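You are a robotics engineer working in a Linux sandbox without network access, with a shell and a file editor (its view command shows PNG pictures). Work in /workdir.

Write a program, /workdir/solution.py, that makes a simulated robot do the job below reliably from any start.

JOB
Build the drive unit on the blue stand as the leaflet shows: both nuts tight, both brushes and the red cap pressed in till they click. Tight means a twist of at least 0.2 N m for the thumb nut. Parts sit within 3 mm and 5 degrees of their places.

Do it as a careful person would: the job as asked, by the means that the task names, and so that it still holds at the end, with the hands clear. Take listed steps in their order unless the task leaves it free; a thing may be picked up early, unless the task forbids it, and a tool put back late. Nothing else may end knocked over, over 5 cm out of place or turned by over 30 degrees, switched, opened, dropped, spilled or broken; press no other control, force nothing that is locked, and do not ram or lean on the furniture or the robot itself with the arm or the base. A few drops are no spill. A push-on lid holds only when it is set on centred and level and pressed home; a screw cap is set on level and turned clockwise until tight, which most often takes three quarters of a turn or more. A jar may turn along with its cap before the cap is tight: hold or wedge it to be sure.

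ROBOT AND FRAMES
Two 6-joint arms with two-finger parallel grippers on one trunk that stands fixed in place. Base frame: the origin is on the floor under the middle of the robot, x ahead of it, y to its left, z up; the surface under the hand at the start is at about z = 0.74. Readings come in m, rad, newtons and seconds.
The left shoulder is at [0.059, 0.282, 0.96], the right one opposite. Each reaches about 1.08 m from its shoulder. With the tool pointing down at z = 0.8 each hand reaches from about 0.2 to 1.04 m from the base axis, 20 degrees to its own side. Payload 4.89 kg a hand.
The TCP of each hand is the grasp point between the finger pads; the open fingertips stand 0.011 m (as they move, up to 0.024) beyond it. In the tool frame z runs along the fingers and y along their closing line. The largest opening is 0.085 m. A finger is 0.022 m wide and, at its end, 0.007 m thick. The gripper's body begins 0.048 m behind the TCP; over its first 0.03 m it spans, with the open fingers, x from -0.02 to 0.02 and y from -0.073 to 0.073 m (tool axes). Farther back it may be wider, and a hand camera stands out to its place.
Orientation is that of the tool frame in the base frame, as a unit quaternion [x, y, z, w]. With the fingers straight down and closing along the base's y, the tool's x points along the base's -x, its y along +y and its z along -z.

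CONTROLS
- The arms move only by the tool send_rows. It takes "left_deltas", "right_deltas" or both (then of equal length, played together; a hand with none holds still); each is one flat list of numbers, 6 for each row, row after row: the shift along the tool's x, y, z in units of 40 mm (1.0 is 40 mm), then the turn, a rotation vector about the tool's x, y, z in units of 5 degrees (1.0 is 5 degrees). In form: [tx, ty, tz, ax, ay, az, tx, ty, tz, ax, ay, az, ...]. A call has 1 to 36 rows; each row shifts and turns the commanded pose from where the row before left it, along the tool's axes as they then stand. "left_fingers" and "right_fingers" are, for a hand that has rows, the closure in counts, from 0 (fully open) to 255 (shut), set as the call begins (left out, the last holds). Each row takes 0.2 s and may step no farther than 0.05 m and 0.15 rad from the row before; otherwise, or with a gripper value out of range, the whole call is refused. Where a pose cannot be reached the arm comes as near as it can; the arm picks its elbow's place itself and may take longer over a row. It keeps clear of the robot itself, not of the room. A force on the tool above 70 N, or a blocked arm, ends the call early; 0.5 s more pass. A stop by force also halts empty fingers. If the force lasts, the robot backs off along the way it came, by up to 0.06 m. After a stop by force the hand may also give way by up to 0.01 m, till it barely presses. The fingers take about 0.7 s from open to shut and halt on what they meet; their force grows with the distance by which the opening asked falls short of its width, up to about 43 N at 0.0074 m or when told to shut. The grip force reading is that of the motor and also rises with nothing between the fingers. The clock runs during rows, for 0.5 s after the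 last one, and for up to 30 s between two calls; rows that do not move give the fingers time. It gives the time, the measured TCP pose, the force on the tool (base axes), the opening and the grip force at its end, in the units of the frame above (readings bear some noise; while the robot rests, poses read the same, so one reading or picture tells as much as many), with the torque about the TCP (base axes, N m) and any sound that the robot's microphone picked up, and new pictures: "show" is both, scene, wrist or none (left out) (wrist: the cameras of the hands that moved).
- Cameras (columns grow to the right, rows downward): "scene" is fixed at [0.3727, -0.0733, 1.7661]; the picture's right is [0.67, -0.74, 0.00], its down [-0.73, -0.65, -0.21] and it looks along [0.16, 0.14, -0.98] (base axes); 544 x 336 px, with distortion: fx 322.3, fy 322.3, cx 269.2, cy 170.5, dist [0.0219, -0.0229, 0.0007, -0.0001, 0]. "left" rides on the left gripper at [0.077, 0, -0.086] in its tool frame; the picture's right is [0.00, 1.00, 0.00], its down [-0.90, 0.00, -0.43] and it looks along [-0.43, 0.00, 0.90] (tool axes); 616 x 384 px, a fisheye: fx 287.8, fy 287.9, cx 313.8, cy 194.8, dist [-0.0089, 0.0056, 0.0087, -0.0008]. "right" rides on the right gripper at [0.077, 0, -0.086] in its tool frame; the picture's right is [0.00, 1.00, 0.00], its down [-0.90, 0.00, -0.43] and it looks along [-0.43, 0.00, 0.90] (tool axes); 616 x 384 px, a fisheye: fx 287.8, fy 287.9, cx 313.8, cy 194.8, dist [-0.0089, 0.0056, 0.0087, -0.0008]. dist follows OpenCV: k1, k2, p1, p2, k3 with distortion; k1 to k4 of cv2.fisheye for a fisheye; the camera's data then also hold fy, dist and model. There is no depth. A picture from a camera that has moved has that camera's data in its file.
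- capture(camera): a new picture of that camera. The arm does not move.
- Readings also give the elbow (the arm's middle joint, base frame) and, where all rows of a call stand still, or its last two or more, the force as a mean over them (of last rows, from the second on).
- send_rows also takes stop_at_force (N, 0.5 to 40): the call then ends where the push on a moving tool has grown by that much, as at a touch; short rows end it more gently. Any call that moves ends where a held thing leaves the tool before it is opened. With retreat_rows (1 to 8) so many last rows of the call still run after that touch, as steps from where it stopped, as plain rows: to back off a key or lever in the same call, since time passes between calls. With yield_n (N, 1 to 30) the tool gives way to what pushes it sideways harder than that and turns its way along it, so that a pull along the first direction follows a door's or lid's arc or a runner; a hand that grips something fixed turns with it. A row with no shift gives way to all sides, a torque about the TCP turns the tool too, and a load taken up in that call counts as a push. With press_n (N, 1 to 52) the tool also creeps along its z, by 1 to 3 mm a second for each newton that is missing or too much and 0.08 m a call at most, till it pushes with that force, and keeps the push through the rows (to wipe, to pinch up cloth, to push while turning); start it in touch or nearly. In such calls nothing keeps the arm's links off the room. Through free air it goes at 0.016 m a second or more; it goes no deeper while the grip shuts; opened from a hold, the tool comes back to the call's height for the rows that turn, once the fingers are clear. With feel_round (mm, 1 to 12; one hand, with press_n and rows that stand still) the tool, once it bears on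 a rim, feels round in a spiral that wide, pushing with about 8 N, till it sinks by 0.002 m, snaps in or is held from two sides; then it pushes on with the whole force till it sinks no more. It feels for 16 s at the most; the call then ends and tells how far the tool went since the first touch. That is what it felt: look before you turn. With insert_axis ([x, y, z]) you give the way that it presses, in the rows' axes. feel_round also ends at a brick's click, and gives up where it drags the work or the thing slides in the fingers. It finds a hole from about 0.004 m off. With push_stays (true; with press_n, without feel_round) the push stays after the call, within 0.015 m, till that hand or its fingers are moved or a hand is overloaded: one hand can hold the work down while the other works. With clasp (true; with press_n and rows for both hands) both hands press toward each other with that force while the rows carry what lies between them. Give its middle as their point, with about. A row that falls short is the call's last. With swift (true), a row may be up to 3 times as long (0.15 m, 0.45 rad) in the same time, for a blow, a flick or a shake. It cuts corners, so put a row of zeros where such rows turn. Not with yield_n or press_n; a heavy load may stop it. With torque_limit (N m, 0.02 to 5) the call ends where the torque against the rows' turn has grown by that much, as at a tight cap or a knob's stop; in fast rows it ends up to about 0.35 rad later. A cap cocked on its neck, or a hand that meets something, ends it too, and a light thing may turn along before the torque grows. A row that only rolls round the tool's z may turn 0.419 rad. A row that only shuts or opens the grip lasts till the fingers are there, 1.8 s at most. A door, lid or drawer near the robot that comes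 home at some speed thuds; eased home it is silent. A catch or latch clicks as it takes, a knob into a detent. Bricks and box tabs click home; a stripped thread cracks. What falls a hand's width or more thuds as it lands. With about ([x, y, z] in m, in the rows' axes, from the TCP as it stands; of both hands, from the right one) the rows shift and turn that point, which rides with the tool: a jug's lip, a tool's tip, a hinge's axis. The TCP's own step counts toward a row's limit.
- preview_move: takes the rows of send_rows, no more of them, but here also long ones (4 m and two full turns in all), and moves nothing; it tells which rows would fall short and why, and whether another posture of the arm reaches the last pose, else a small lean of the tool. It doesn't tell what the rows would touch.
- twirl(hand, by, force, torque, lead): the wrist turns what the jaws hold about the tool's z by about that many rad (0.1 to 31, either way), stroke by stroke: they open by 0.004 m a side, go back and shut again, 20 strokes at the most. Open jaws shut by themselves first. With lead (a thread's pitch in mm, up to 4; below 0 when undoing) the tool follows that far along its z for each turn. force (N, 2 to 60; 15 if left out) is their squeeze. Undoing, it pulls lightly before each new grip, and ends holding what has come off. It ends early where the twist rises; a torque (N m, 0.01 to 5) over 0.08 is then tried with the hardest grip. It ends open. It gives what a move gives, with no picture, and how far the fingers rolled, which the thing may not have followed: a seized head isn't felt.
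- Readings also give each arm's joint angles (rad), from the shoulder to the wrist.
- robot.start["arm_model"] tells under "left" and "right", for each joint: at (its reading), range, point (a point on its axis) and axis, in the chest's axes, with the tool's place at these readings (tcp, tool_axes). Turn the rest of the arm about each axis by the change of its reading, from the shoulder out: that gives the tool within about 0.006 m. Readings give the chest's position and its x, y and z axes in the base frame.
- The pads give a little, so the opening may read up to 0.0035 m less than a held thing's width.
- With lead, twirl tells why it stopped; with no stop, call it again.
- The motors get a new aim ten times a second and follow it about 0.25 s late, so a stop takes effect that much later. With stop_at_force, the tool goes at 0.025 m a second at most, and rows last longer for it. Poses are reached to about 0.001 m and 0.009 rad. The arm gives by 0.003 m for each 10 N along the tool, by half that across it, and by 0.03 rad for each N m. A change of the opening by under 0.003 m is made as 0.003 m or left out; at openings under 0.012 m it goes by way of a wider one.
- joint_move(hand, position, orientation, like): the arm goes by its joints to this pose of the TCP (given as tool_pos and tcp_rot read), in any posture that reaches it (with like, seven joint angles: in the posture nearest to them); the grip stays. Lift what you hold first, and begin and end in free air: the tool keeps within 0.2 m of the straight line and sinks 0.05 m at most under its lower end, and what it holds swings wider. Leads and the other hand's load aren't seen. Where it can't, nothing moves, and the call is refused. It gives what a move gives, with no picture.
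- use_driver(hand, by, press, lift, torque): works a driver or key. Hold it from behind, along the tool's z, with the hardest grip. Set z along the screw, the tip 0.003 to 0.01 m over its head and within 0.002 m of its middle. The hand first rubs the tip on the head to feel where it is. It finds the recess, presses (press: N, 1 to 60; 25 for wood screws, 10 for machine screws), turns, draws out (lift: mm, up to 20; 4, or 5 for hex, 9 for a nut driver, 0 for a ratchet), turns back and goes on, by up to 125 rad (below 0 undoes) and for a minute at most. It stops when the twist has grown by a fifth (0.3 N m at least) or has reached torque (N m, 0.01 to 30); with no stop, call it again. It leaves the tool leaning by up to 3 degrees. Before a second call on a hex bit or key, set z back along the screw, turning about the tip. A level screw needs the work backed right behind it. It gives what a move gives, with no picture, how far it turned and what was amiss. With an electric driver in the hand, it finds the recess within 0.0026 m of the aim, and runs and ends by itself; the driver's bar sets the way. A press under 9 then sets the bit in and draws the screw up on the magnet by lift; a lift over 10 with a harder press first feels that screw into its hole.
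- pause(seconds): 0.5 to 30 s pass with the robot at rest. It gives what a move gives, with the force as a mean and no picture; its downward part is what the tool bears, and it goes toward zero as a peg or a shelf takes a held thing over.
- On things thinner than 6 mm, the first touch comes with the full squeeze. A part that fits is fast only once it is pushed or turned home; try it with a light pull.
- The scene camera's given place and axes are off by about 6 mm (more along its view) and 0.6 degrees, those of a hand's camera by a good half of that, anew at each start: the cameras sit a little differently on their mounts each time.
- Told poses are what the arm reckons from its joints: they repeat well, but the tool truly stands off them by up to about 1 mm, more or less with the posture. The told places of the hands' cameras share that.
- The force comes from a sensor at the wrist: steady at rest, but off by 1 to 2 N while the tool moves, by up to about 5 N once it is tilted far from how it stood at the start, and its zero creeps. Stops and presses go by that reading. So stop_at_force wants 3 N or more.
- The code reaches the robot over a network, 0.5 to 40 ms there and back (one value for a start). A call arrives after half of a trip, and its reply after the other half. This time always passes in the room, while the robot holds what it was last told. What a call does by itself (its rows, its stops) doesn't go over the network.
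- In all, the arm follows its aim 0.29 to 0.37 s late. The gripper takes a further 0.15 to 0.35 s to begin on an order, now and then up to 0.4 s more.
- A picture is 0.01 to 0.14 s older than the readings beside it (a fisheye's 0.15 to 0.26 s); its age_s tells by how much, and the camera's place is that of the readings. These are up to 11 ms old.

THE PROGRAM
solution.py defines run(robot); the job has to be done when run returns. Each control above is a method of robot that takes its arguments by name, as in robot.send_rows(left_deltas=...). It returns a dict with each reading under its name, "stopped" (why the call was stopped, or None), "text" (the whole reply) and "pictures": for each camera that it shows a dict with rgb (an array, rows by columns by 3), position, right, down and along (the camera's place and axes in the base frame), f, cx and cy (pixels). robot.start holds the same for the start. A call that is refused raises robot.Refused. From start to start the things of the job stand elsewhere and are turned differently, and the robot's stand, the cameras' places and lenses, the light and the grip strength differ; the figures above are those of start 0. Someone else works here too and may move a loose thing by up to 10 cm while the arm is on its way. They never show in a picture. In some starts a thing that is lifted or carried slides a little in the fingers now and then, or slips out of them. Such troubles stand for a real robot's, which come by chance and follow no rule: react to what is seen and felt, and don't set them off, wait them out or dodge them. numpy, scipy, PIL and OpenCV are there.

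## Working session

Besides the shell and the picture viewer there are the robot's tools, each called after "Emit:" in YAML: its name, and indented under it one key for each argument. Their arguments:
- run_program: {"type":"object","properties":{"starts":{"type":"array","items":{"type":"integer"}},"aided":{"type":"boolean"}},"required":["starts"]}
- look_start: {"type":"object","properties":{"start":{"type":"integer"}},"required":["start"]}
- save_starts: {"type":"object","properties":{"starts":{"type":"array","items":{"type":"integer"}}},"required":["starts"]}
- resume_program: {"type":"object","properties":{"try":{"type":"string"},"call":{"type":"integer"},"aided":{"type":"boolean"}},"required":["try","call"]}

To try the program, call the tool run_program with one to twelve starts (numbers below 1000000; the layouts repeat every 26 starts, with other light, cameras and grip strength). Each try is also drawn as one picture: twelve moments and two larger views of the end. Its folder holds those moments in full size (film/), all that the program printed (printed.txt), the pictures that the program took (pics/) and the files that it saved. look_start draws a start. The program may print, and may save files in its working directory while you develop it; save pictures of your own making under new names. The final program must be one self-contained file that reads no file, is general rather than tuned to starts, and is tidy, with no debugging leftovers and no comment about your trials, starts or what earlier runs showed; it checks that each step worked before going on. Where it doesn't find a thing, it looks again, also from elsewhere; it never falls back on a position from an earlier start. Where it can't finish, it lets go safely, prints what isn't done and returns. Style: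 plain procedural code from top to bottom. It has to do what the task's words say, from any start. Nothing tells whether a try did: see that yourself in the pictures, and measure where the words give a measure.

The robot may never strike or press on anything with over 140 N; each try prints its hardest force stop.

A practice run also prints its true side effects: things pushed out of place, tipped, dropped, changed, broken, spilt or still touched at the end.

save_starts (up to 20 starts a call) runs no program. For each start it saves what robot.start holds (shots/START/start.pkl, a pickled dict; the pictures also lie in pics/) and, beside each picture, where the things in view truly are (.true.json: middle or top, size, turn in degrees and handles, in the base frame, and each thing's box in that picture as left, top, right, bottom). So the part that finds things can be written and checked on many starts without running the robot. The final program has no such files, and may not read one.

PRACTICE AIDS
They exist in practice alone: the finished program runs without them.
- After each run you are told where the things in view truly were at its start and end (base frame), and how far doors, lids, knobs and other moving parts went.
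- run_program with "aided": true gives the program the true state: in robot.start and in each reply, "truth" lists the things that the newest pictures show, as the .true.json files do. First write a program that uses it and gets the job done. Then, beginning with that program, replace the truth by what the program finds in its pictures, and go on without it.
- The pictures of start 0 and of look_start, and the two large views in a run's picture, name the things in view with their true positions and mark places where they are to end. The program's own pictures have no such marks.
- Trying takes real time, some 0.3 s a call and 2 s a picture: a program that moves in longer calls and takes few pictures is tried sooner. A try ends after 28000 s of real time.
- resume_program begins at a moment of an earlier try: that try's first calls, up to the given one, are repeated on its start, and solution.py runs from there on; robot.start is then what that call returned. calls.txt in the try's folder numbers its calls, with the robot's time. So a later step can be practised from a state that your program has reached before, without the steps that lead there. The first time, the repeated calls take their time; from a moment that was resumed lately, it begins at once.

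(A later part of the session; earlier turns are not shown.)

```bash
cd /workdir && cat src/85_fit.py src/87_fasten.py src/90_run.py harness.py ed.py
```

```text
# ---------------------------------------------------------------- putting parts in place

def way_left(plan):
    return ((plan.hand.pose @ plan.hand.grip)[:3, 3] - plan.target[:3, 3]) @ plan.seat.out


def tool_before(plan, distance):
    """The tool's pose with the part so far before its seat. It starts on its pin and then draws that into line."""
    seat = plan.seat
    aside = seat.pin.off * np.clip((distance - seat.entry + 40) / 25, 0, 1) if seat.pin else 0
    return shift(distance * seat.out + aside) @ plan.target @ inverse(plan.hand.grip)


def advance(cell, plan, entry, end):
    """Pushes the part toward its seat, slowly where it is likely to touch. Tells whether it did."""
    distances = [way_left(plan)]
    while distances[-1] > end:
        slow = entry - 4 < distances[-1] < entry + 6 or distances[-1] < end + 10
        distances.append(max(end, distances[-1] - (2 if slow else 5)))
    touched = send(cell, plan.hand, [tool_before(plan, distance) for distance in distances[1:] + [end]], stop_at_force=4.5)
    still_held(cell, plan)
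    return touched


def still_held(cell, plan):
    if "left the tool" in (cell.reply["stopped"] or "") or plan.hand.opening < plan.grip.width - 4:
        raise Setback(f"the {plan.thing.kind} slipped out of the fingers")


def bring(cell, plan):
    """Carries the part to above its seat, and looks till it's sure how the part sits in the hand."""
    hand, seat = plan.hand, plan.seat
    for _ in range(4):
        if not plan_setting(cell, plan):
            break
        travel(cell, hand, above(cell, hand, tool_before(plan, seat.entry + (28 if seat.pin else 10))))
        still_held(cell, plan)
        if check_grip(cell, plan) < 4 and plan_setting(cell, plan):
            return
    raise Setback(f"the {seat.kind} sits badly in the fingers")


def insert(cell, plan):
    hand, seat = plan.hand, plan.seat
    start, home = seat.entry + 3, 5.5 if seat.kind in PUSH_FITS else max(2.5, plan.drop + 0.8)
    if seat.kind == "brush":
        aim_by_bracket(cell, plan)
    near = tool_before(plan, start + 6)
    if norm(turn_of(near @ inverse(hand.aim))) > 8 or norm(near[:3, 3] - hand.aim[:3, 3]) > 30:
        travel(cell, hand, above(cell, hand, near))
        if feel_to(cell, hand, near, 5, 4):
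            raise Setback(f"the {seat.kind} met something on its way")
        if seat.kind in LARGE:
            check_grip(cell, plan, in_the_open=False)
    for attempt in range(4):
        settle(cell, hand, tool_before(plan, start), back=seat.out)
        note("before", offs(plan))
        touched = advance(cell, plan, start - 3, 1 if seat.kind == "brush" else plan.drop or -5)
        note("advanced", offs(plan), hand=hand)
        if touched and way_left(plan) > home and seat.kind == "brush":
            wiggle(cell, plan, 1.5 + 0.5 * attempt)
            touched = advance(cell, plan, 0, 1)
            note("wiggled", offs(plan), hand=hand)
        elif touched and way_left(plan) > home and attempt % 2:
            send(cell, hand, 3 * [hand.aim], press_n=8, feel_round=3, insert_axis=list(-seat.out @ hand.aim[:3, :3]))
            note("felt", offs(plan), hand=hand)
        if not touched or way_left(plan) <= home:
            return
        on_the_rim = seat.pin and seat.kind not in LARGE and abs(way_left(plan) - seat.entry) < 6
        if on_the_rim:
            hand.grip = shift((seat.entry - 0.3 - way_left(plan)) * seat.out @ hand.pose[:3, :3]) @ hand.grip
        if seat.kind == "brush":
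            back_out(cell, plan)
            check_grip(cell, plan)
            travel(cell, hand, tool_before(plan, start + 4))
            continue
        if check_grip(cell, plan, in_the_open=False, height_known=on_the_rim) > 6:
            break
        start = way_left(plan) + 2.5
    raise Setback(f"the {seat.kind} would not go in")


def let_go(cell, plan, state):
    hand = plan.hand
    set_fingers(cell, hand, plan.grip.width + GAP)
    hand.held, plan.thing.pose, plan.thing.state = None, plan.target, state
    rise(cell, hand, 25)


def set_down(cell, plan):
    bring(cell, plan)
    travel(cell, plan.hand, tool_before(plan, 10))
    advance(cell, plan, 0, -3)
    note("down", offs(plan), hand=plan.hand)
    let_go(cell, plan, "loose")
    cell.set_aside.append(plan.thing)


def is_seated(cell, hand, seat, pose):
    view = look(cell, hand)
    others = [thing for thing in cell.things if thing.state == "fixed" and thing.pose is not pose]
    seen = fit(seat.kind, pose, [view], others, slack=(0.4, 0.4, 4, 1, 1, 4))
    note("after", seen[:3, 3] - pose[:3, 3], edge_match(seat.kind, seen, [view], others), colour_match(seat.kind, seen, [view], others), keep=(seat.kind, view, seen))
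    sight_pins(cell, view)
    return True


def fetch(cell, seat):
    """Gets a part for the seat into a hand, after whatever it takes to make that possible."""
    surveys = 0
    for _ in range(14):
        parts = [thing for thing in cell.things if thing.kind == seat.kind and thing.state == "loose"]
        if parts:
            plan = next_move(cell, min(parts, key=lambda part: (len(lying_on(cell, part)), -part.score)), seat)
            note("PLAN", plan.thing.kind, plan.hand.name, plan.grip.pitch, plan.grip.width, np.array(plan.costs), plan.seat is seat)
            if look_closely(cell, plan):
                pick_up(cell, plan)
                if plan.seat is seat:
                    return plan
                set_down(cell, plan)
        elif not surveys:
            surveys += 1
            survey(cell, True)
    raise Setback(f"no {seat.kind} could be taken up")


def fill(cell, seat):
    plan = fetch(cell, seat)
    bring(cell, plan)
    insert(cell, plan)
    let_go(cell, plan, "fixed")
    if is_seated(cell, plan.hand, seat, plan.target):
        seat.part = plan.thing


def recover(cell):
    """Gets both hands empty and clear again after a setback."""
    plan = cell.plan
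    take_readings(cell, cell.robot.pause(seconds=1))
    if plan and plan.hand.held and abs(plan.hand.opening - plan.grip.width) < 4:
        back_out(cell, plan)
        for tilt in resting_tilts(plan.thing.kind):
            plan.seat = bench_seat(cell, plan.thing, tilt)
            if plan.hand.held and plan_setting(cell, plan):
                set_down(cell, plan)
    elif plan and plan.hand.held:
        place = apply(plan.hand.pose @ plan.hand.grip, SHAPES[plan.thing.kind].middle)
        plan.hand.held = None
        cell.things.remove(plan.thing)
        rise(cell, plan.hand, 20)
        search_round(cell, plan.thing.kind, place)
    for hand in cell.hands:
        rise(cell, hand)


def back_out(cell, plan):
    hand, seat = plan.hand, plan.seat
    if norm(np.cross((hand.pose @ hand.grip)[:3, 3] - plan.target[:3, 3], seat.out)) < 8 and way_left(plan) < seat.entry + 5:
        move(cell, hand, shift((seat.entry + 5 - way_left(plan)) * seat.out) @ hand.aim, step=5)
    rise(cell, hand)


def wiggle(cell, plan, radius):
    """Leans the part lightly on the rim that it has met, and circles so that it can slip in."""
    depth = way_left(plan)
    poses = [shift(plan.target[:3, :3] @ heading(50 * k) * radius * np.sin(np.pi * k / 24)) @ tool_before(plan, depth - 1 - k / 12)
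             for k in range(1, 25)]
    send(cell, plan.hand, poses)


def aim_by_bracket(cell, plan):
    """The unit has some play on the stand, so a brush is aimed at where its holder is seen."""
    bracket = next(thing for thing in cell.things if thing.kind == "bracket")
    others = [thing for thing in cell.things if thing.state != "loose" and thing is not bracket]
    seen = fit("bracket", bracket.pose, [plan.hand.view], others, slack=(1, 1, 0.01, 0.01, 0.01, 2))
    plan.target = seen @ inverse(bracket.pose) @ plan.target


# ---------------------------------------------------------------- screwing and pressing

def roll(cell, hand, goal, opening, **options):
    """Sets the fingers, then turns the tool about its own axis."""
    poses = [between(hand.aim, goal, share) for share in np.linspace(0, 1, 6)]
    stopped = send(cell, hand, poses, opening, **options)
    if opening:
        correct_aim(hand)
    return stopped


def holds_twist(cell, hand, start, torque):
    move(cell, hand, hand.aim, start, opening=35)
    take_readings(cell, cell.robot.twirl(hand=hand.name, by=1.5, force=60, torque=torque))
    hand.aim = hand.pose
    note("twirl", torque, hand=hand)
    return "torque asked for" in (cell.reply["stopped"] or "")


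def screw_down(cell, seat):
    """Turns a nut clockwise till it is tight, in strokes that keep the knuckles off the shaft."""
    hand = min(cell.hands, key=lambda hand: norm(hand.aim[:3, 3] - cell.stand.pose[:3, 3]))
    place = seat.poses[0][:3, 3] + (tip_reach(25) + 3) * Z
    toward = cell.stand.pose[:3, 3] - place
    yaw, sunk = np.degrees(np.arctan(toward[1] / toward[0])), seat.poses[0][2, 3] - seat.part.pose[2, 3]
    travel(cell, hand, above(cell, hand, tool_pose(place, yaw)), 35)
    if feel_to(cell, hand, tool_pose(place - sunk * Z, yaw), 5, 5):
        raise Setback("the fingers met something on their way to the nut")
    for stroke in range(36):
        start = tool_pose(place - sunk * Z, yaw + 49)
        sunk = min(THREAD, sunk + PITCH * 98 / 360)
        seat.part.pose = shift(-sunk * Z) @ seat.poses[0]
        if roll(cell, hand, start, 35):
            raise Setback("the hand met something beside the nut")
        stiff = roll(cell, hand, tool_pose(place - sunk * Z, yaw - 49), 0, torque_limit=0.18)
        if stiff or stroke % 11 == 0: note("stroke", stroke, hand.pose[:3, 3] - place + sunk * Z, hand=hand)
        if abs(hand.opening - 25) > 2:
            raise Setback("the nut is not on its rod")
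        if stiff and (holds_twist(cell, hand, start, 0.36) or holds_twist(cell, hand, start, 0.25)):
            rise(cell, hand, 25)
            return
        if stiff:
            move(cell, hand, start)
    raise Setback("the nut does not get tight")


def clicks(cell):
    return cell.reply["text"].lower().count("click")


def push_from_both_sides(cell, goals):
    rows = {hand.name + "_deltas": rows_between([hand.aim, goal, goal]) for hand, goal in zip(cell.hands, goals)}
    take_readings(cell, cell.robot.send_rows(**rows))
    for hand, goal in zip(cell.hands, goals):
        hand.aim = hand.pose if cell.reply["stopped"] else goal


def press_brushes(cell, seats):
    """Presses both brushes home at once with shut fingers, so that each hand holds the unit against the other."""
    seats = sorted(seats, key=lambda seat: -seat.out[1])
    homes = [frame(apply(seat.poses[0], SHAPES["brush"].high * Z), -Z - seat.out, np.cross(Z, seat.out))
             @ shift((-11, 0, -tip_reach(0))) for seat in seats]
    for hand in sorted(cell.hands, key=lambda hand: abs(hand.aim[1, 3] - cell.stand.pose[1, 3])):
        number = cell.hands.index(hand)
        cross_over(cell, hand, shift(25 * seats[number].out) @ homes[number], 0, BENCH + 180)
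        settle(cell, hand, shift(8 * seats[number].out) @ homes[number], back=seats[number].out)
    rest, pushes, heard = [hand.force for hand in cell.hands], [0, 0], 0
    for distance in np.arange(6.8, -12, -1.2):
        push_from_both_sides(cell, [shift(distance * seat.out - 0.07 * push * Z) @ home
                                    for seat, home, push in zip(seats, homes, pushes)])
        pushes = [(hand.force - force) @ seat.out for hand, force, seat in zip(cell.hands, rest, seats)]
        proud = sum((hand.pose - home)[:3, 3] @ seat.out for hand, home, seat in zip(cell.hands, homes, seats))
        heard += clicks(cell)
        note("press", distance, np.array(pushes), proud, np.array([(h.pose - o)[2, 3] for h, o in zip(cell.hands, homes)]), hand=cell.hands[0])
        if heard > 1 or max(pushes) > 32 or abs(pushes[0] - pushes[1]) > 14 or cell.reply["stopped"]:
            break
    for distance in (2, 25):
        push_from_both_sides(cell, [shift(distance * seat.out) @ home for seat, home in zip(seats, homes)])
    if heard < 2 and not (min(pushes) > 24 and proud < 1.5):
        raise Setback("the brushes did not click home")


def press_cap(cell, seat):
    hand = min(cell.hands, key=lambda hand: norm(hand.aim[:3, 3] - cell.stand.pose[:3, 3]))
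    home = tool_pose(apply(seat.poses[0], (SHAPES["cap"].high[2] + tip_reach(0)) * Z))
    travel(cell, hand, shift(20 * Z) @ home)
    set_fingers(cell, hand, 0)
    rest, heard = hand.force[2], 0
    feel_to(cell, hand, shift(-3 * Z) @ home, 2, 5)
    for distance in np.arange(hand.aim[2, 3] - home[2, 3], -16, -1.3):
        heard += clicks(cell)
        if heard or hand.force[2] - rest > 32:
            break
        send(cell, hand, 2 * [shift(distance * Z) @ home])
        note("press", distance, hand.pose[:3, 3] - home[:3, 3], hand=hand)
    firm, proud = hand.force[2] - rest > 28, hand.pose[2, 3] - home[2, 3]
    rise(cell, hand, 35)
    if not heard and not (firm and abs(proud) < 1.2):
        raise Setback("the cap did not click home")


# ---------------------------------------------------------------- the job

def attempt(cell, action, *arguments):
    """Tells whether an action went through without a setback."""
    try:
        if cell.upset:
            recover(cell)
        cell.upset = False
        action(cell, *arguments)
    except Setback as setback:
        print("Setback:", setback)
        cell.upset = True
    return not cell.upset


def insist(cell, task, action, *arguments):
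    if not any(attempt(cell, action, *arguments) for _ in range(3)):
        raise Setback(f"could not {task}")


def clear_the_stand(cell):
    for thing in list(cell.things):
        for _ in range(4):
            if thing in cell.things and hemmed_in(cell, thing):
                plan = next_move(cell, thing, bench_seat(cell, thing, resting_tilts(thing.kind)[0]))
                note("CLEAR", plan.thing.kind)
                if look_closely(cell, plan):
                    pick_up(cell, plan)
                    set_down(cell, plan)


def do_step(cell, step):
    while not all(seat.part for seat in step):
        seat = min((seat for seat in step if not seat.part), key=lambda seat: seat.tries // 2)
        seat.tries += 1
        if seat.tries > 6:
            raise Setback(f"could not fit the {seat.kind}")
        attempt(cell, fill, seat)
        if seat.part and seat.kind == "nut":
            insist(cell, "tighten a nut", screw_down, seat)
        checkpoint(cell, seat)
    if step[0].kind == "brush":
        insist(cell, "press the brushes in", press_brushes, step)
    if step[0].kind == "cap":
        insist(cell, "press the cap on", press_cap, step[0])


def withdraw(cell):
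    for hand in sorted(cell.hands, key=lambda hand: -hand.aim[2, 3]):
        park(cell, hand)


def run(robot):
    build_shapes()
    cell = make_cell(robot)
    try:
        find_stand(cell)
        survey(cell)
        cell.steps = leaflet_steps(cell)
        attempt(cell, clear_the_stand)
        for step in cell.steps:
            do_step(cell, step)
        print("The drive unit is built.")
    except Setback as setback:
        print(f"Not finished: {setback}. Not fitted:", [seat.kind for step in cell.steps for seat in step if not seat.part])
    attempt(cell, withdraw)


# ---- dev harness (not part of the final program)
import pickle, json, os, time
np.set_printoptions(precision=2,suppress=True,linewidth=200)
NAME={'end shield':'shield','field stack':'field','motor armature':'armature','brush bracket':'bracket','ball bearing':'bearing','thick washer':'washer','shaft collar':'collar','cooling fan':'fan','belt pulley':'pulley','thumb nut':'nut','carbon brush':'brush'}
def kind_of(n): return NAME.get(n,'cap' if 'cap' in n else 'brush' if 'brush' in n else n)
def pack(v):
    d=dict(v.__dict__);d['image']=np.clip(d['image']+.5,0,255).astype(np.uint8);d['colours']=None;return d
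class Spy:
    def __init__(s,robot,n=0): s.r=robot;s.start=robot.start;s.Refused=robot.Refused;s.n=n;s.truth=robot.start.get('truth')
    def __getattr__(s,name):
        def f(**k):
            s.n+=1;r=getattr(s.r,name)(**k)
            if r.get('truth'): s.truth=r['truth']
            return r
        return f
class _P(pickle.Pickler):
    def persistent_id(s,o): return 'R' if o is Record else None
class _U(pickle.Unpickler):
    def persistent_load(s,i): return Record
def save_state(cell,tag):
    r=cell.robot;cell.robot=None;cell.n=r.n
    with open(f'state_{r.n}.pkl','wb') as f: _P(f).dump(cell)
    cell.robot=r;print(f'== state {r.n}: {tag}',flush=True)
def load_state(robot,path):
    cell=_U(open(path,'rb')).load()
    if robot is not None: cell.robot=Spy(robot,cell.n)
    CELLS.append(cell)
    return cell
def true_of(cell,kind,near):
    T=[t for t in cell.robot.truth or [] if kind_of(t['name'])==kind]
    if not T: return None
    t=min(T,key=lambda t:norm(np.array(t['centre'])*1000-near));return np.array(t['centre'])*1000,t['tilt'],t['yaw']
def show(cell):
    print('; '.join(f"{t.kind} {middle_of(t).round().astype(int)} t{angle_between(t.pose[:3,2],Z):.0f} s{getattr(t,'score',1):.2f}" for t in cell.things))
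VV=[];CELLS=[]
def note(tag,*a,hand=None,keep=None):
    s=' '.join(f'{x:.2f}' if isinstance(x,float) else str(x) for x in a)
    if hand is not None:
        r=CELLS[-1].reply;snd=[l[:150] for l in r['text'].split('\n') if not l.startswith(('left_','right_','chest','clock')) and 'joints allow' not in l]
        snd=[l[:18]+' FORCE' if 'as much as was asked' in l and 'force' in l else l for l in snd]
        s+=f" F{hand.force.round(1)} Tz{hand.torque[2]:.2f} o{hand.opening:.1f} {snd or ''}"
    if keep:
        s+=f' #{len(VV)}';VV.append(0)
        with open('VV.pkl','ab') as f: pickle.dump((keep[0],tag,pack(keep[1]),keep[2]),f)
    print('  ',tag,s,flush=True)
def offs(plan):
    d=(plan.hand.pose@plan.hand.grip)[:3,3]-plan.target[:3,3];return d
def checkpoint(cell,seat):
    t=seat and seat.part and true_of(cell,seat.kind,middle_of(seat.part))
    take_readings(cell,cell.robot.pause(seconds=.5));save_state(cell,f"{seat and seat.kind} {t and (t[0]-middle_of(seat.part),t[1]) or ''} {time.time()-T0:.0f}s")
T0=time.time()
def txt(r): return [l[:260] for l in r['text'].split('\n') if not l.startswith(('left_','right_','chest')) and 'joints allow' not in l]
def renew_steps(cell):
    old=cell.steps;offs_=[p.off for p in cell.pins];cell.steps=leaflet_steps(cell)
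    for a,b in zip(sum(old,[]),sum(cell.steps,[])):
        b.part=a.part
        if cell.plan and cell.plan.seat is a: cell.plan.seat=b
import re
def sub(f,a,b,n=1):
    f=f if isinstance(f,str) and ('/' in f or f.endswith('.py')) else __import__('glob').glob(f'/workdir/src/{f}_*')[0]
    s=open(f).read();assert a in s,(f,a);open(f,'w').write(s.replace(a,b) if n==0 else s.replace(a,b,n))
def put(f,code):
    "replace (or append) the top-level functions in code"
    f=f if isinstance(f,str) and ('/' in f or f.endswith('.py')) else __import__('glob').glob(f'/workdir/src/{f}_*')[0]
    s=open(f).read()
    for block in re.split(r'\n\n\n(?=def |@)',code.strip()):
        name=re.search(r'def (\w+)\(',block).group(1)
        m=re.search(r'^(@[^\n]*\n)?def '+name+r'\(.*?(?=\n\n\n|\n*\Z)',s,re.S|re.M)
        s=s[:m.start()]+block+s[m.end():] if m else s.rstrip('\n')+'\n\n\n'+block+'\n\n\n'
    open(f,'w').write(s)
def cut(f,name):
    f=__import__('glob').glob(f'/workdir/src/{f}_*')[0];s=open(f).read()
    m=re.search(r'^(@[^\n]*\n)?def '+name+r'\(.*?(\n\n\n|\Z)',s,re.S|re.M);open(f,'w').write(s[:m.start()]+s[m.end():])
```

```bash
cd /workdir && grep -v '^   pin ' runs/026_start14/printed.txt | cut -c1-200 | tail -120
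```

```text
   PLAN bearing right 0 30 [2.11 0.   0.3 ] True
   closely [0.13 0.86 0.  ] 0.70 0.72 #56
   grasp  F[ 0.2 -0.4 -0.2] Tz0.02 o29.1 
   inhand [-0.07  0.19 -0.27] [-0.02 -0.99  0.3 ] -12 0.61 0.61 #57
   before [-0.22  0.06 66.18]
   advanced [-0.02  0.16  5.48] F[-0.2 -0.2 -0.5] Tz0.02 o29.1 
   after [ 0.12 -0.11  1.43] 0.83 -0.03 #59
== state 337: bearing (array([0.57, 0.01, 0.49]), 0) 1239s
   PLAN washer left 0 18 [1.   0.5  0.72] True
   closely [0.19 0.27 0.  ] 0.84 0.77 #63
   grasp  F[0.5 0.4 0.1] Tz0.01 o18.0 
   inhand [0.04 0.24 0.  ] [ 0.  0. -0.] -1 0.80 0.80 #64
   before [-0.24  0.51 21.09]
   advanced [0.4  0.41 3.99] F[0.5 0.  1.4] Tz0.01 o18.0 
   after [0.02 0.11 0.98] 0.60 0.29 #68
== state 356: washer (array([-0.43, -0.25,  0.79]), 0) 1311s
   PLAN washer left 0 18 [1.   0.5  0.72] True
   closely [ 0.04  0.32 -0.  ] 0.83 0.80 #72
   grasp  F[0.3 0.1 0.1] Tz0.01 o18.0 
   inhand [-0.03  0.2   0.  ] [ 0.  0. -0.] -1 0.50 0.50 #73
   before [ 0.26  0.52 21.6 ]
   advanced [-0.14  0.27  2.8 ] F[0.1 0.5 1.4] Tz0.00 o18.0 
   after [0.02 0.26 0.77] 0.59 0.11 #75
== state 374: washer (array([-0.43,  0.26,  0.79]), 0) 1370s
   PLAN nut left 0 25 [1. 0. 0.] True
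   closely [-0.04  0.87 -0.  ] 0.88 0.81 #77
   grasp  F[ 0.3 -0.1  0.5] Tz0.01 o24.5 
   inhand [-0.11  0.26 -0.  ] [ 0.  0. -0.] -1 0.83 0.83 #78
   before [ 0.03  0.74 11.9 ]
   advanced [0.03 0.48 0.5 ] F[0.3 0.2 0.1] Tz0.01 o24.5 ['stopped in row 8 ( FORCE']
   after [ 0.03  0.36 -0.16] 0.72 0.91 #82
   stroke 0 [-0.48  0.27 -0.61] F[ 1.2  1.8 -0.2] Tz-0.02 o24.5 
   stroke 11 [-0.48  0.37 -0.12] F[-0.5  0.5  2.1] Tz0.02 o24.5 
   stroke 22 [-0.18 -0.53  0.27] F[-0.2  0.5 -0.9] Tz-0.13 o24.5 ['stopped in row 4 (left hand): the torque grew by the amount asked; the commanded pose is now the measured one']
   twirl 0.36 F[ 0.3  0.  -0.5] Tz-0.01 o37.5 ['fingers rolled: 1.501', 'strokes: 2']
   twirl 0.25 F[ 0.4  0.  -0.3] Tz0.00 o37.5 ['fingers rolled: 1.501', 'strokes: 2']
   stroke 23 [-0.28 -0.23 -0.79] F[-0.3  1.4  0.4] Tz-0.07 o24.8 ['stopped in row 4 (left hand): the torque grew by the amount asked; the commanded pose is now the measured one']
   twirl 0.36 F[ 0.6 -0.2 -0.1] Tz-0.01 o37.5 ['fingers rolled: 1.501', 'strokes: 2']
   twirl 0.25 F[ 0.4 -0.2 -0.7] Tz0.00 o37.5 ['fingers rolled: 1.501', 'strokes: 2']
   stroke 24 [-0.28  0.37  0.11] F[-0.7  2.5 -0.6] Tz-0.10 o24.8 ['stopped in row 4 (left hand): the torque grew by the amount asked; the commanded pose is now the measured one']
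   twirl 0.36 F[ 0.4  0.3 -0.2] Tz0.00 o38.1 ['fingers rolled: 1.501', 'strokes: 2']
   twirl 0.25 F[ 0.4 -0.1 -0.3] Tz0.02 o37.5 ['fingers rolled: 0.995', 'strokes: 2', 'stopped: the twist at the wrist rose to the torque asked for']
== state 459: nut (array([-0.43, -0.25,  0.49]), 0) 2288s
   PLAN nut left 0 25 [1. 0. 0.] True
   closely [-0.19  0.57  0.  ] 0.84 0.83 #85
   grasp  F[0.2 0.  0.4] Tz0.01 o24.8 
   inhand [ 0.01  0.25 -0.5 ] [ 0.08 -1.11  0.02] -11 0.80 0.76 #86
   before [-0.83  1.12 12.41]
   advanced [-0.63  0.92  0.51] F[ 0.9 -0.1  0.5] Tz0.01 o24.8 ['stopped in row 8 ( FORCE']
   after [-0.   0.7 -0.7] 0.72 0.89 #89
   stroke 0 [-0.38  0.39  0.09] F[-0.1  1.4  0. ] Tz0.04 o24.8 
   stroke 11 [-0.58  0.19 -0.22] F[ 0.2 -0.1  0.2] Tz0.03 o24.8 
   stroke 21 [-0.18  0.49  0.7 ] F[ 0.  -0.5 -0.2] Tz-0.03 o24.5 ['stopped in row 6 (left hand): the torque grew by the amount asked; the commanded pose is now the measured one']
   twirl 0.36 F[ 0.7  0.1 -0.4] Tz0.02 o37.5 ['fingers rolled: 1.501', 'strokes: 2']
   twirl 0.25 F[ 0.1 -0.1  0.2] Tz0.02 o36.9 ['fingers rolled: 0.157', 'strokes: 2', 'stopped: the twist at the wrist rose to the torque asked for']
== state 528: nut (array([77.57,  0.27,  0.18]), 0) 2983s
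   PLAN brush right 90 13.70 [2.17 0.12 0.65] True
   closely [-0.12 -0.31  0.  ] 0.77 0.67 #90
   grasp  F[ 0.2 -0.3  0.5] Tz0.04 o13.9 
   inhand [-0.03  0.2  -0.34] [ 0.07 -0.05 -0.21] -10 0.50 0.48 #91
   before [  0.   -21.3    1.08]
   advanced [-0.03 -3.16  0.54] F[-0.4 -3.8 -0.5] Tz0.02 o13.9 ['stopped in row 10  FORCE']
   after [ 0.51 -0.03  0.13] 0.52 0.35 #92
== state 549: brush  3072s
   PLAN brush right -90 13.70 [2.61 0.12 0.65] True
   closely [ 0.24 -0.27  0.  ] 0.76 0.70 #93
   grasp  F[ 0.3 -0.3 -0.3] Tz0.02 o13.9 
   inhand [-0.01  0.24 -0.  ] [0.   0.   0.05] -1 0.73 0.73 #94
   before [ 0.41 21.59 -0.14]
   advanced [-0.19  2.25  0.25] F[-0.1  3.8  0.4] Tz0.02 o13.9 
   after [ 0.39 -0.    0.04] 0.32 -0.05 #98
== state 569: brush  3145s
   press 6.80 [0.3 0.3] 14.59 [-0.09 -0.08] F[-1.1  1.4 -1.2] Tz0.19 o0.0 
   press 5.60 [ 0.2 -0.2] 11.48 [0.01 0.02] F[-1.4  1.3 -0.4] Tz0.22 o0.0 
   press 4.40 [ 0.5 -0.2] 9.68 [ 0.11 -0.18] F[-1.4  1.6 -0.8] Tz0.21 o0.0 
   press 3.20 [0.6 0. ] 7.28 [0.11 0.02] F[-1.4  1.7 -1.1] Tz0.21 o0.0 
   press 2.00 [3.91 3.  ] 6.68 [0.21 0.02] F[-2.1  5.  -1. ] Tz0.20 o0.0 
   press 0.80 [6.61 5.9 ] 6.28 [-0.09  0.02] F[-2.3  7.7  0.3] Tz0.20 o0.0 
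   press -0.40 [9.9 9.7] 6.18 [-0.29 -0.18] F[-1.3 11.   0.1] Tz0.18 o0.0 
   press -1.60 [12.7 10. ] 5.88 [-0.49 -0.18] F[-1.7 13.8  0.4] Tz0.14 o0.0 
   press -2.80 [13.31 11.6 ] 3.98 [-0.29  0.12] F[-2.5 14.4  2.3] Tz0.12 o0.0 ['heard: snap, snap']
   press -4.00 [15.91 17.19] 3.78 [-0.19  0.12] F[-1.9 17.   1.6] Tz0.14 o0.0 
   press -5.20 [20.12 20.18] 3.58 [-0.19  0.22] F[-3.6 21.2  1.5] Tz0.13 o0.0 
   press -6.40 [24.53 24.18] 3.58 [-0.19  0.22] F[-5.4 25.6  4.1] Tz0.06 o0.0 
   press -7.60 [27.02 27.79] 3.38 [-0.19  0.22] F[-4.4 28.1  3.8] Tz0.06 o0.0 
   press -8.80 [31.03 30.97] 3.38 [-0.09  0.32] F[-5.8 32.1  4.2] Tz0.05 o0.0 
   press -10.00 [34.03 34.38] 3.28 [-0.19  0.32] F[-5.6 35.1  5.9] Tz0.07 o0.0 
Setback: the brushes did not click home
   press 6.80 [ 0.  -0.2] 13.88 [-0.09  0.02] F[-1.3  0.8 -0.7] Tz0.20 o0.0 
   press 5.60 [0.4 0.1] 12.19 [-0.29  0.12] F[-1.2  1.2 -0.6] Tz0.19 o0.0 
   press 4.40 [0.2 0.3] 9.58 [-0.09  0.12] F[-1.8  1.  -0.5] Tz0.24 o0.0 
   press 3.20 [0.  0.2] 7.18 [-0.29 -0.08] F[-1.6  0.8 -0.8] Tz0.23 o0.0 
   press 2.00 [0.6 0.6] 5.38 [-0.09  0.22] F[-1.5  1.4 -0.9] Tz0.25 o0.0 
   press 0.80 [3.91 4.4 ] 4.78 [0.01 0.32] F[-3.3  4.7 -0.7] Tz0.21 o0.0 
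   press -0.40 [6.51 7.09] 4.38 [0.01 0.22] F[-2.3  7.3 -1. ] Tz0.21 o0.0 
   press -1.60 [10.72 10.79] 4.08 [0.11 0.22] F[-3.9 11.5 -0.8] Tz0.18 o0.0 
   press -2.80 [13.51 13.88] 3.98 [0.01 0.22] F[-3.3 14.3  1.2] Tz0.18 o0.0 
   press -4.00 [17.52 17.89] 3.88 [0.01 0.32] F[-4.9 18.3  1.7] Tz0.15 o0.0 
   press -5.20 [20.02 20.48] 3.68 [0.01 0.32] F[-4.1 20.8  1.5] Tz0.19 o0.0 
   press -6.40 [24.43 24.58] 3.58 [0.01 0.42] F[-6.1 25.2  3.8] Tz0.14 o0.0 
   press -7.60 [26.92 27.87] 3.48 [0.01 0.32] F[-4.8 27.7  3.5] Tz0.14 o0.0 
   press -8.80 [31.44 32.07] 3.38 [0.11 0.42] F[-6.5 32.2  3.6] Tz0.13 o0.0 
Setback: the brushes did not click home
   press 6.80 [-0.4  0.1] 13.99 [0.01 0.32] F[-1.   1.1 -0.6] Tz0.17 o0.0 
   press 5.60 [-0.6 -0.3] 12.19 [-0.09  0.42] F[-1.4  0.9 -0.4] Tz0.21 o0.0 
   press 4.40 [-0.5  0.2] 9.79 [-0.29  0.42] F[-1.   1.  -0.5] Tz0.16 o0.0 
   press 3.20 [-0.7 -0.1] 7.08 [-0.19  0.22] F[-0.9  0.8 -0.7] Tz0.15 o0.0 
   press 2.00 [ 1.39 -0.1 ] 5.09 [-0.19  0.42] F[ 0.4  2.9 -0.8] Tz0.14 o0.0 
   press 0.80 [4.01 3.5 ] 4.59 [-0.19  0.32] F[-1.7  5.5 -0.5] Tz0.10 o0.0 
   press -0.40 [6.3  6.59] 4.39 [-0.09  0.42] F[-0.8  7.8 -0.8] Tz0.10 o0.0 
   press -1.60 [10.71 10.5 ] 4.08 [-0.19  0.32] F[-2.9 12.2  1. ] Tz0.06 o0.0 
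   press -2.80 [13.31 13.58] 3.99 [-0.19  0.32] F[-1.6 14.8  1.3] Tz0.06 o0.0 
   press -4.00 [17.72 17.39] 3.78 [-0.09  0.32] F[-3.7 19.2  1.5] Tz0.05 o0.0 
   press -5.20 [20.01 20.58] 3.69 [-0.09  0.42] F[-2.9 21.5  3.2] Tz0.04 o0.0 
   press -6.40 [24.52 24.48] 3.28 [0.11 0.42] F[-4.5 26.   3.8] Tz0.00 o0.0 
   press -7.60 [26.92 27.37] 3.08 [0.21 0.42] F[-3.6 28.4  3.4] Tz0.05 o0.0 
   press -8.80 [30.93 31.38] 3.08 [0.21 0.42] F[-5.1 32.4  3.7] Tz0.01 o0.0 
   press -10.00 [35.44 34.07] 2.98 [0.21 0.52] F[-6.8 36.9  6.2] Tz-0.04 o0.0 
Setback: the brushes did not click home
Not finished: could not press the brushes in. Not fitted: ['collar', 'fan', 'pulley', 'cap']
```

```bash
cd /workdir && ls runs/026_start7 | head -30; grep -v '^   pin ' runs/026_start7/printed.txt | cut -c1-220 | tail -22; grep -n -i 'left the tool\|slip' runs/0*/calls.txt runs/0*/printed.txt | cut -c1-260 | head -30
```

```text
VV.pkl
calls.txt
film
film.png
pics
printed.txt
solution.py
state_120.pkl
state_141.pkl
state_174.pkl
state_192.pkl
state_210.pkl
state_245.pkl
state_249.pkl
state_279.pkl
state_297.pkl
state_319.pkl
state_337.pkl
state_355.pkl
state_367.pkl
state_397.pkl
state_414.pkl
state_418.pkl
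state_422.pkl
state_426.pkl
state_430.pkl
state_434.pkl
state_90.pkl
   before [-0.43  0.26 21.58]
   advanced [0.27 0.36 3.08] F[ 0.3  0.2 -0.5] Tz0.02 o17.9 
   after [ 0.02 -0.05  1.31] 0.53 0.26 #78
== state 397: washer (array([ 0.93, -0.67,  0.8 ]), 0) 1436s
   PLAN cap left -15 17 [2.04 0.74 0.56] False
   closely [ 0.13 -0.22  0.  ] 0.87 0.84 #82
   grasp  F[ 0.8  0.1 -0.2] Tz-0.01 o16.8 
   inhand [-0.01  0.14  0.  ] [ 0. -0. -0.] -1 0.82 0.82 #83
   down [0.19 0.21 0.3 ] F[0.9 0.3 0.8] Tz-0.01 o16.8 ['stopped in row 6 ( FORCE']
Setback: there is no way to take hold of the washer
== state 414: washer  1497s
Setback: there is no way to take hold of the washer
== state 418: washer  1513s
Setback: there is no way to take hold of the washer
== state 422: washer  1529s
Setback: there is no way to take hold of the washer
== state 426: washer  1545s
Setback: there is no way to take hold of the washer
== state 430: washer  1560s
Setback: there is no way to take hold of the washer
== state 434: washer  1577s
Not finished: could not fit the washer. Not fitted: ['washer', 'nut', 'nut', 'brush', 'brush', 'collar', 'fan', 'pulley', 'cap']
runs/009_start13/printed.txt:36:stopped stopped in row 3 (right hand): the held thing left the tool; the commanded pose is now the measured one
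runs/013_start20/printed.txt:82:<run_path>.Setback: the left arm was stopped: stopped in row 5 (left hand): the held thing left the tool; the commanded pose is now the measured one
runs/016_start20/printed.txt:31:<run_path>.Setback: the left arm was stopped: stopped in row 5 (left hand): the held thing left the tool; the commanded pose is now the measured one
runs/020_start20/printed.txt:21:['clock: 799.2', 'stopped in row 5 (left hand): the held thing left the tool; the commanded pose is now the measured one'] [-0.07 -0.11  0.  ]
runs/026_start0/printed.txt:13:   grasp  F[-0.2  0.2  2.1] Tz0.02 o0.0 ['stopped in row 1 (right hand): the held thing left the tool; the commanded pose is now the measured one']
runs/026_start0/printed.txt:21:   grasp  F[0.9 0.2 1.4] Tz0.01 o0.0 ['stopped in row 1 (right hand): the held thing left the tool; the commanded pose is now the measured one']
runs/026_start14/printed.txt:9:Setback: the right arm was stopped: stopped in row 9 (right hand): the held thing left the tool; the commanded pose is now the measured one
runs/026_start4/printed.txt:74:Setback: the right arm was stopped: stopped in row 33 (right hand): the held thing left the tool; the commanded pose is now the measured one
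runs/026_start7/printed.txt:4:Setback: the left arm was stopped: stopped in row 5 (left hand): the held thing left the tool; the commanded pose is now the measured one
runs/026_start7/printed.txt:77:Setback: the left arm was stopped: stopped in row 29 (left hand): the held thing left the tool; the commanded pose is now the measured one
runs/026_start7/printed.txt:140:Setback: the left arm was stopped: stopped in row 10 (left hand): the held thing left the tool; the commanded pose is now the measured one
```

```bash
cd /workdir && for s in 7 14 4 0; do echo "--- $s"; grep -v '^   pin ' runs/026_start$s/printed.txt | grep -B4 -A3 'left the tool' | cut -c1-170; done; head -c 600 runs/026_start7/calls.txt; sed -n 358,368p runs/026_start7/calls.txt | cut -c1-200
```

```text
--- 7
   PLAN shield left 0 5.70 [0.65 0.02 0.15] True
   closely [-0.08 -0.03  0.  ] 0.79 0.70 #0
   grasp  F[ 0.7 -0.2  0.6] Tz0.03 o5.6 
Setback: the left arm was stopped: stopped in row 5 (left hand): the held thing left the tool; the commanded pose is now the measured one
== state 90: shield  450s
   search shield [(array([784., 262., 803.]), np.float64(0.81), 0)]
   PLAN shield left 0 5.70 [0.65 0.02 0.15] True
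--
   inhand [3.59 0.03 9.15] [-0.13 -1.41 -0.07] -2 0.48 0.33 #37
   inhand [ 4.15 -0.01  8.99] [-0.17 -0.81  0.01] -2 0.47 0.33 #38
Setback: the armature sits badly in the fingers
== state 245: armature  975s
Setback: the left arm was stopped: stopped in row 29 (left hand): the held thing left the tool; the commanded pose is now the measured one
== state 249: armature  990s
   search armature [(array([713., 270., 759.]), np.float64(0.7), 89)]
   PLAN long sleeve left 15 12.90 [1.24 0.51 2.06] True
--
== state 355: bearing (array([-0.07, -0.6 ,  0.5 ]), 0) 1335s
   PLAN washer left 0 18 [1.   0.5  0.72] True
   closely [-0.23  0.32  1.06] 0.85 0.79 #72
   grasp  F[ 0.9 -0.1  0.8] Tz0.02 o17.9 
Setback: the left arm was stopped: stopped in row 10 (left hand): the held thing left the tool; the commanded pose is now the measured one
== state 367: washer  1365s
   search washer [(array([659., 189., 747.]), np.float64(0.69), 0)]
   PLAN washer left 0 18 [1.   0.5  0.72] True
--- 14
   down [ 0.14 -0.18  0.88] F[ 0.4 -0.2  0.3] Tz0.00 o57.3 ['stopped in row 5 ( FORCE']
   PLAN armature right 90 23.60 [3.76 0.73 1.08] False
   closely [0.59 0.55 1.14] 0.66 0.64 #2
   grasp  F[-0.3  0.   0.3] Tz-0.03 o23.2 
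Setback: the right arm was stopped: stopped in row 9 (right hand): the held thing left the tool; the commanded pose is now the measured one
== state 104: shield  461s
   search armature [(array([688.,  -2., 759.]), np.float64(0.69), 92)]
   PLAN shield right 0 5.70 [0.65 0.02 0.15] True
--- 4
   inhand [-7.71 -0.21  3.05] [  0.01 -11.73  -0.01] -9 0.50 0.38 #40
Setback: the armature sits badly in the fingers
== state 216: armature  897s
   PLAN long sleeve left 0 12.90 [0.79 0.   1.51] True
Setback: the right arm was stopped: stopped in row 33 (right hand): the held thing left the tool; the commanded pose is now the measured one
== state 222: long sleeve  917s
   search armature []
   PLAN long sleeve left 0 12.90 [0.79 0.   1.51] True
--- 0
   after [ 0.    0.02 -0.07] 0.68 0.75 #2
== state 96: shield (array([ 0.32,  0.13, -0.01]), 0) 435s
   PLAN bearing right 0 30 [2.11 0.   0.72] True
   closely [-0.43  0.16  1.5 ] 0.75 0.73 #5
   grasp  F[-0.2  0.2  2.1] Tz0.02 o0.0 ['stopped in row 1 (right hand): the held thing left the tool; the commanded pose is now the measured one']
Setback: the fingers missed the bearing
== state 108: bearing  480s
   PLAN bearing right 0 30 [2.11 0.07 0.72] True
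   closely [ 1.08 -2.48  9.  ] 0.30 0.30 #6
   search bearing [(array([541., -94., 761.]), np.float64(0.71), 30)]
   PLAN bearing right 0 30 [2.11 0.   0.72] True
   closely [-0.14 -0.49  1.47] 0.76 0.74 #7
   grasp  F[0.9 0.2 1.4] Tz0.01 o0.0 ['stopped in row 1 (right hand): the held thing left the tool; the commanded pose is now the measured one']
Setback: the fingers missed the bearing
== state 134: bearing  574s
   PLAN short sleeve left 30 12.70 [1.49 1.13 2.57] True
1 5.5 s send_rows
2 7.4 s send_rows
3 7.4 s capture
4 10.2 s send_rows
5 10.3 s capture
6 12.7 s send_rows
7 12.8 s capture
8 15.6 s send_rows
9 15.7 s capture
10 18.1 s send_rows
11 18.1 s capture
12 22.6 s send_rows
13 22.6 s capture
14 28.7 s send_rows
15 28.7 s capture
16 35.1 s send_rows
17 39.4 s send_rows
18 39.4 s capture
19 41.9 s send_rows
20 41.9 s capture
21 44.8 s send_rows
22 44.8 s capture
23 47.7 s send_rows
24 47.7 s capture
25 52.2 s send_rows
26 52.2 s capture
27 58.3 s send_rows
28 58.3 s capture
29 63.5 s send_rows
30 63.5 s capture
31 65.8 s send_rows
32 65.8 s capture
33358 656.2 s send_rows
359 656.2 s capture
360 658.5 s send_rows
361 658.5 s capture
362 660.1 s send_rows
363 661.9 s send_rows
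364 663.1 s send_rows
365 664.8 s send_rows
366 667.3 s send_rows
367 668.3 s pause
368 669.9 s pause
```

```bash
cd /workdir && for s in 7 14 0; do echo "--- $s"; grep -v '^   pin ' runs/026_start$s/printed.txt | awk '/PLAN armature/{p=1} p{print} /== state/{p=0}' | cut -c1-150; done
```

```text
--- 7
   PLAN armature left -75 10 [4.83 0.53 0.85] True
   closely [ 0.39  0.37 -1.15] 0.72 0.69 #24
   grasp  F[0.7 0.9 0.7] Tz0.13 o9.6 
   inhand [-42.26   0.31  32.16] [  0.14 -75.52   0.74] -6 0.34 0.13 #25
   inhand [-42.09   0.42  32.24] [  0.21 -75.29   0.98] -6 0.38 0.12 #26
   inhand [ 5.42 -0.   -0.17] [ 0.07  6.98 -0.1 ] -10 0.44 0.25 #28
   inhand [ 8.21 -0.31 -0.5 ] [ 0.18 10.78 -0.38] -8 0.36 0.23 #29
   inhand [ 5.99 -0.3  -1.42] [ 0.14  8.03 -0.51] -8 0.43 0.34 #31
   inhand [ 6.79 -0.14 -2.26] [ 0.06  9.54 -0.11] -8 0.38 0.29 #32
   inhand [ 1.42 -0.87  6.38] [ 0.7  -1.44 -0.07] -3 0.41 0.36 #34
   inhand [ 6.73 -0.11 -1.41] [-0.03  8.19 -0.31] -10 0.46 0.37 #35
   inhand [3.59 0.03 9.15] [-0.13 -1.41 -0.07] -2 0.48 0.33 #37
   inhand [ 4.15 -0.01  8.99] [-0.17 -0.81  0.01] -2 0.47 0.33 #38
Setback: the armature sits badly in the fingers
== state 245: armature  975s
   PLAN armature left 75 10 [4.79 0.46 0.85] True
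   closely [-0.51  0.55  1.17] 0.67 0.60 #52
   grasp  F[0.6 0.  0.4] Tz0.01 o9.6 
   inhand [ 0.01 -0.05 -0.  ] [-0.01  0.   -0.03] -1 0.48 0.48 #53
   inhand [-0.    0.04 -0.01] [0. 0. 0.] -1 0.51 0.51 #54
   inhand [-0.   -0.01 -0.  ] [-0.  0. -0.] -1 0.45 0.45 #55
   before [ 0.17  0.07 53.77]
   advanced [ 0.32 -0.29  2.2 ] F[ 1.1  3.3 -5.7] Tz0.35 o9.6 ['stopped in row 15  FORCE']
   after [-0.95 -0.08 -0.25] 0.56 0.05 #56
== state 319: armature (array([-0.07, -0.6 ,  2.05]), 0) 1197s
--- 14
   PLAN armature right 90 23.60 [3.76 0.73 1.08] False
   closely [0.59 0.55 1.14] 0.66 0.64 #2
   grasp  F[-0.3  0.   0.3] Tz-0.03 o23.2 
Setback: the right arm was stopped: stopped in row 9 (right hand): the held thing left the tool; the commanded pose is now the measured one
== state 104: shield  461s
   PLAN armature right -75 23.60 [3.61 0.65 2.15] True
   closely [0.48 0.43 0.25] 0.71 0.70 #26
   grasp  F[-0.2 -0.6 -0.2] Tz-0.03 o23.9 
   inhand [0.08 0.13 0.02] [-0.06 -0.01  0.23] -1 0.72 0.72 #27
   inhand [-0.    0.13  0.01] [-0.01 -0.01  0.03] -1 0.51 0.51 #29
   inhand [ 0.   -0.33 -0.  ] [ 0.   -0.01  0.  ] -1 0.51 0.51 #30
   before [ 1.51  0.45 55.09]
   advanced [0.71 0.74 1.22] F[-2.1  0.9 -3.7] Tz-0.38 o23.9 ['stopped in row 16  FORCE']
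   after [-0.27  0.41  0.24] 0.48 0.06 #31
== state 244: armature (array([-0.43,  0.  ,  2.04]), 0) 950s
--- 0
   PLAN armature left -75 23.60 [3.61 0.49 2.15] True
   closely [-0.45  0.06 -0.58] 0.68 0.66 #34
   grasp  F[-0.3  0.4  0.2] Tz0.06 o23.5 
   inhand [-0.13 -0.06 -0.04] [ 0.01  0.01 -0.05] -1 0.70 0.70 #35
   inhand [ 0.   -0.09 -0.01] [-0.    0.01  0.02] -1 0.55 0.55 #38
   inhand [-0.   -0.06 -0.  ] [0. 0. 0.] -1 0.51 0.51 #39
   before [-1.35  0.65 53.7 ]
   advanced [-0.05  1.33  2.75] F[ 1.6 -1.8 -6.7] Tz0.17 o23.5 ['stopped in row 15  FORCE']
   inhand [0.14 0.08 0.88] [-0.02 -2.88  0.05] -11 0.32 0.30 #40
   before [-0.11  0.71  5.28]
   advanced [0.04 0.46 2.55] F[ 1.5 -2.6 -7.2] Tz0.19 o23.5 ['stopped in row 4 ( FORCE']
   felt [0.39 0.64 2.48] F[0.6 2.3 1.6] Tz0.20 o23.5 ['the left tool went since the first touch: [0.001, -0.0014, -0.0001]']
   after [-0.36  0.27  1.65] 0.53 0.24 #41
== state 286: armature (array([0.32, 0.13, 2.04]), 0) 1157s
```

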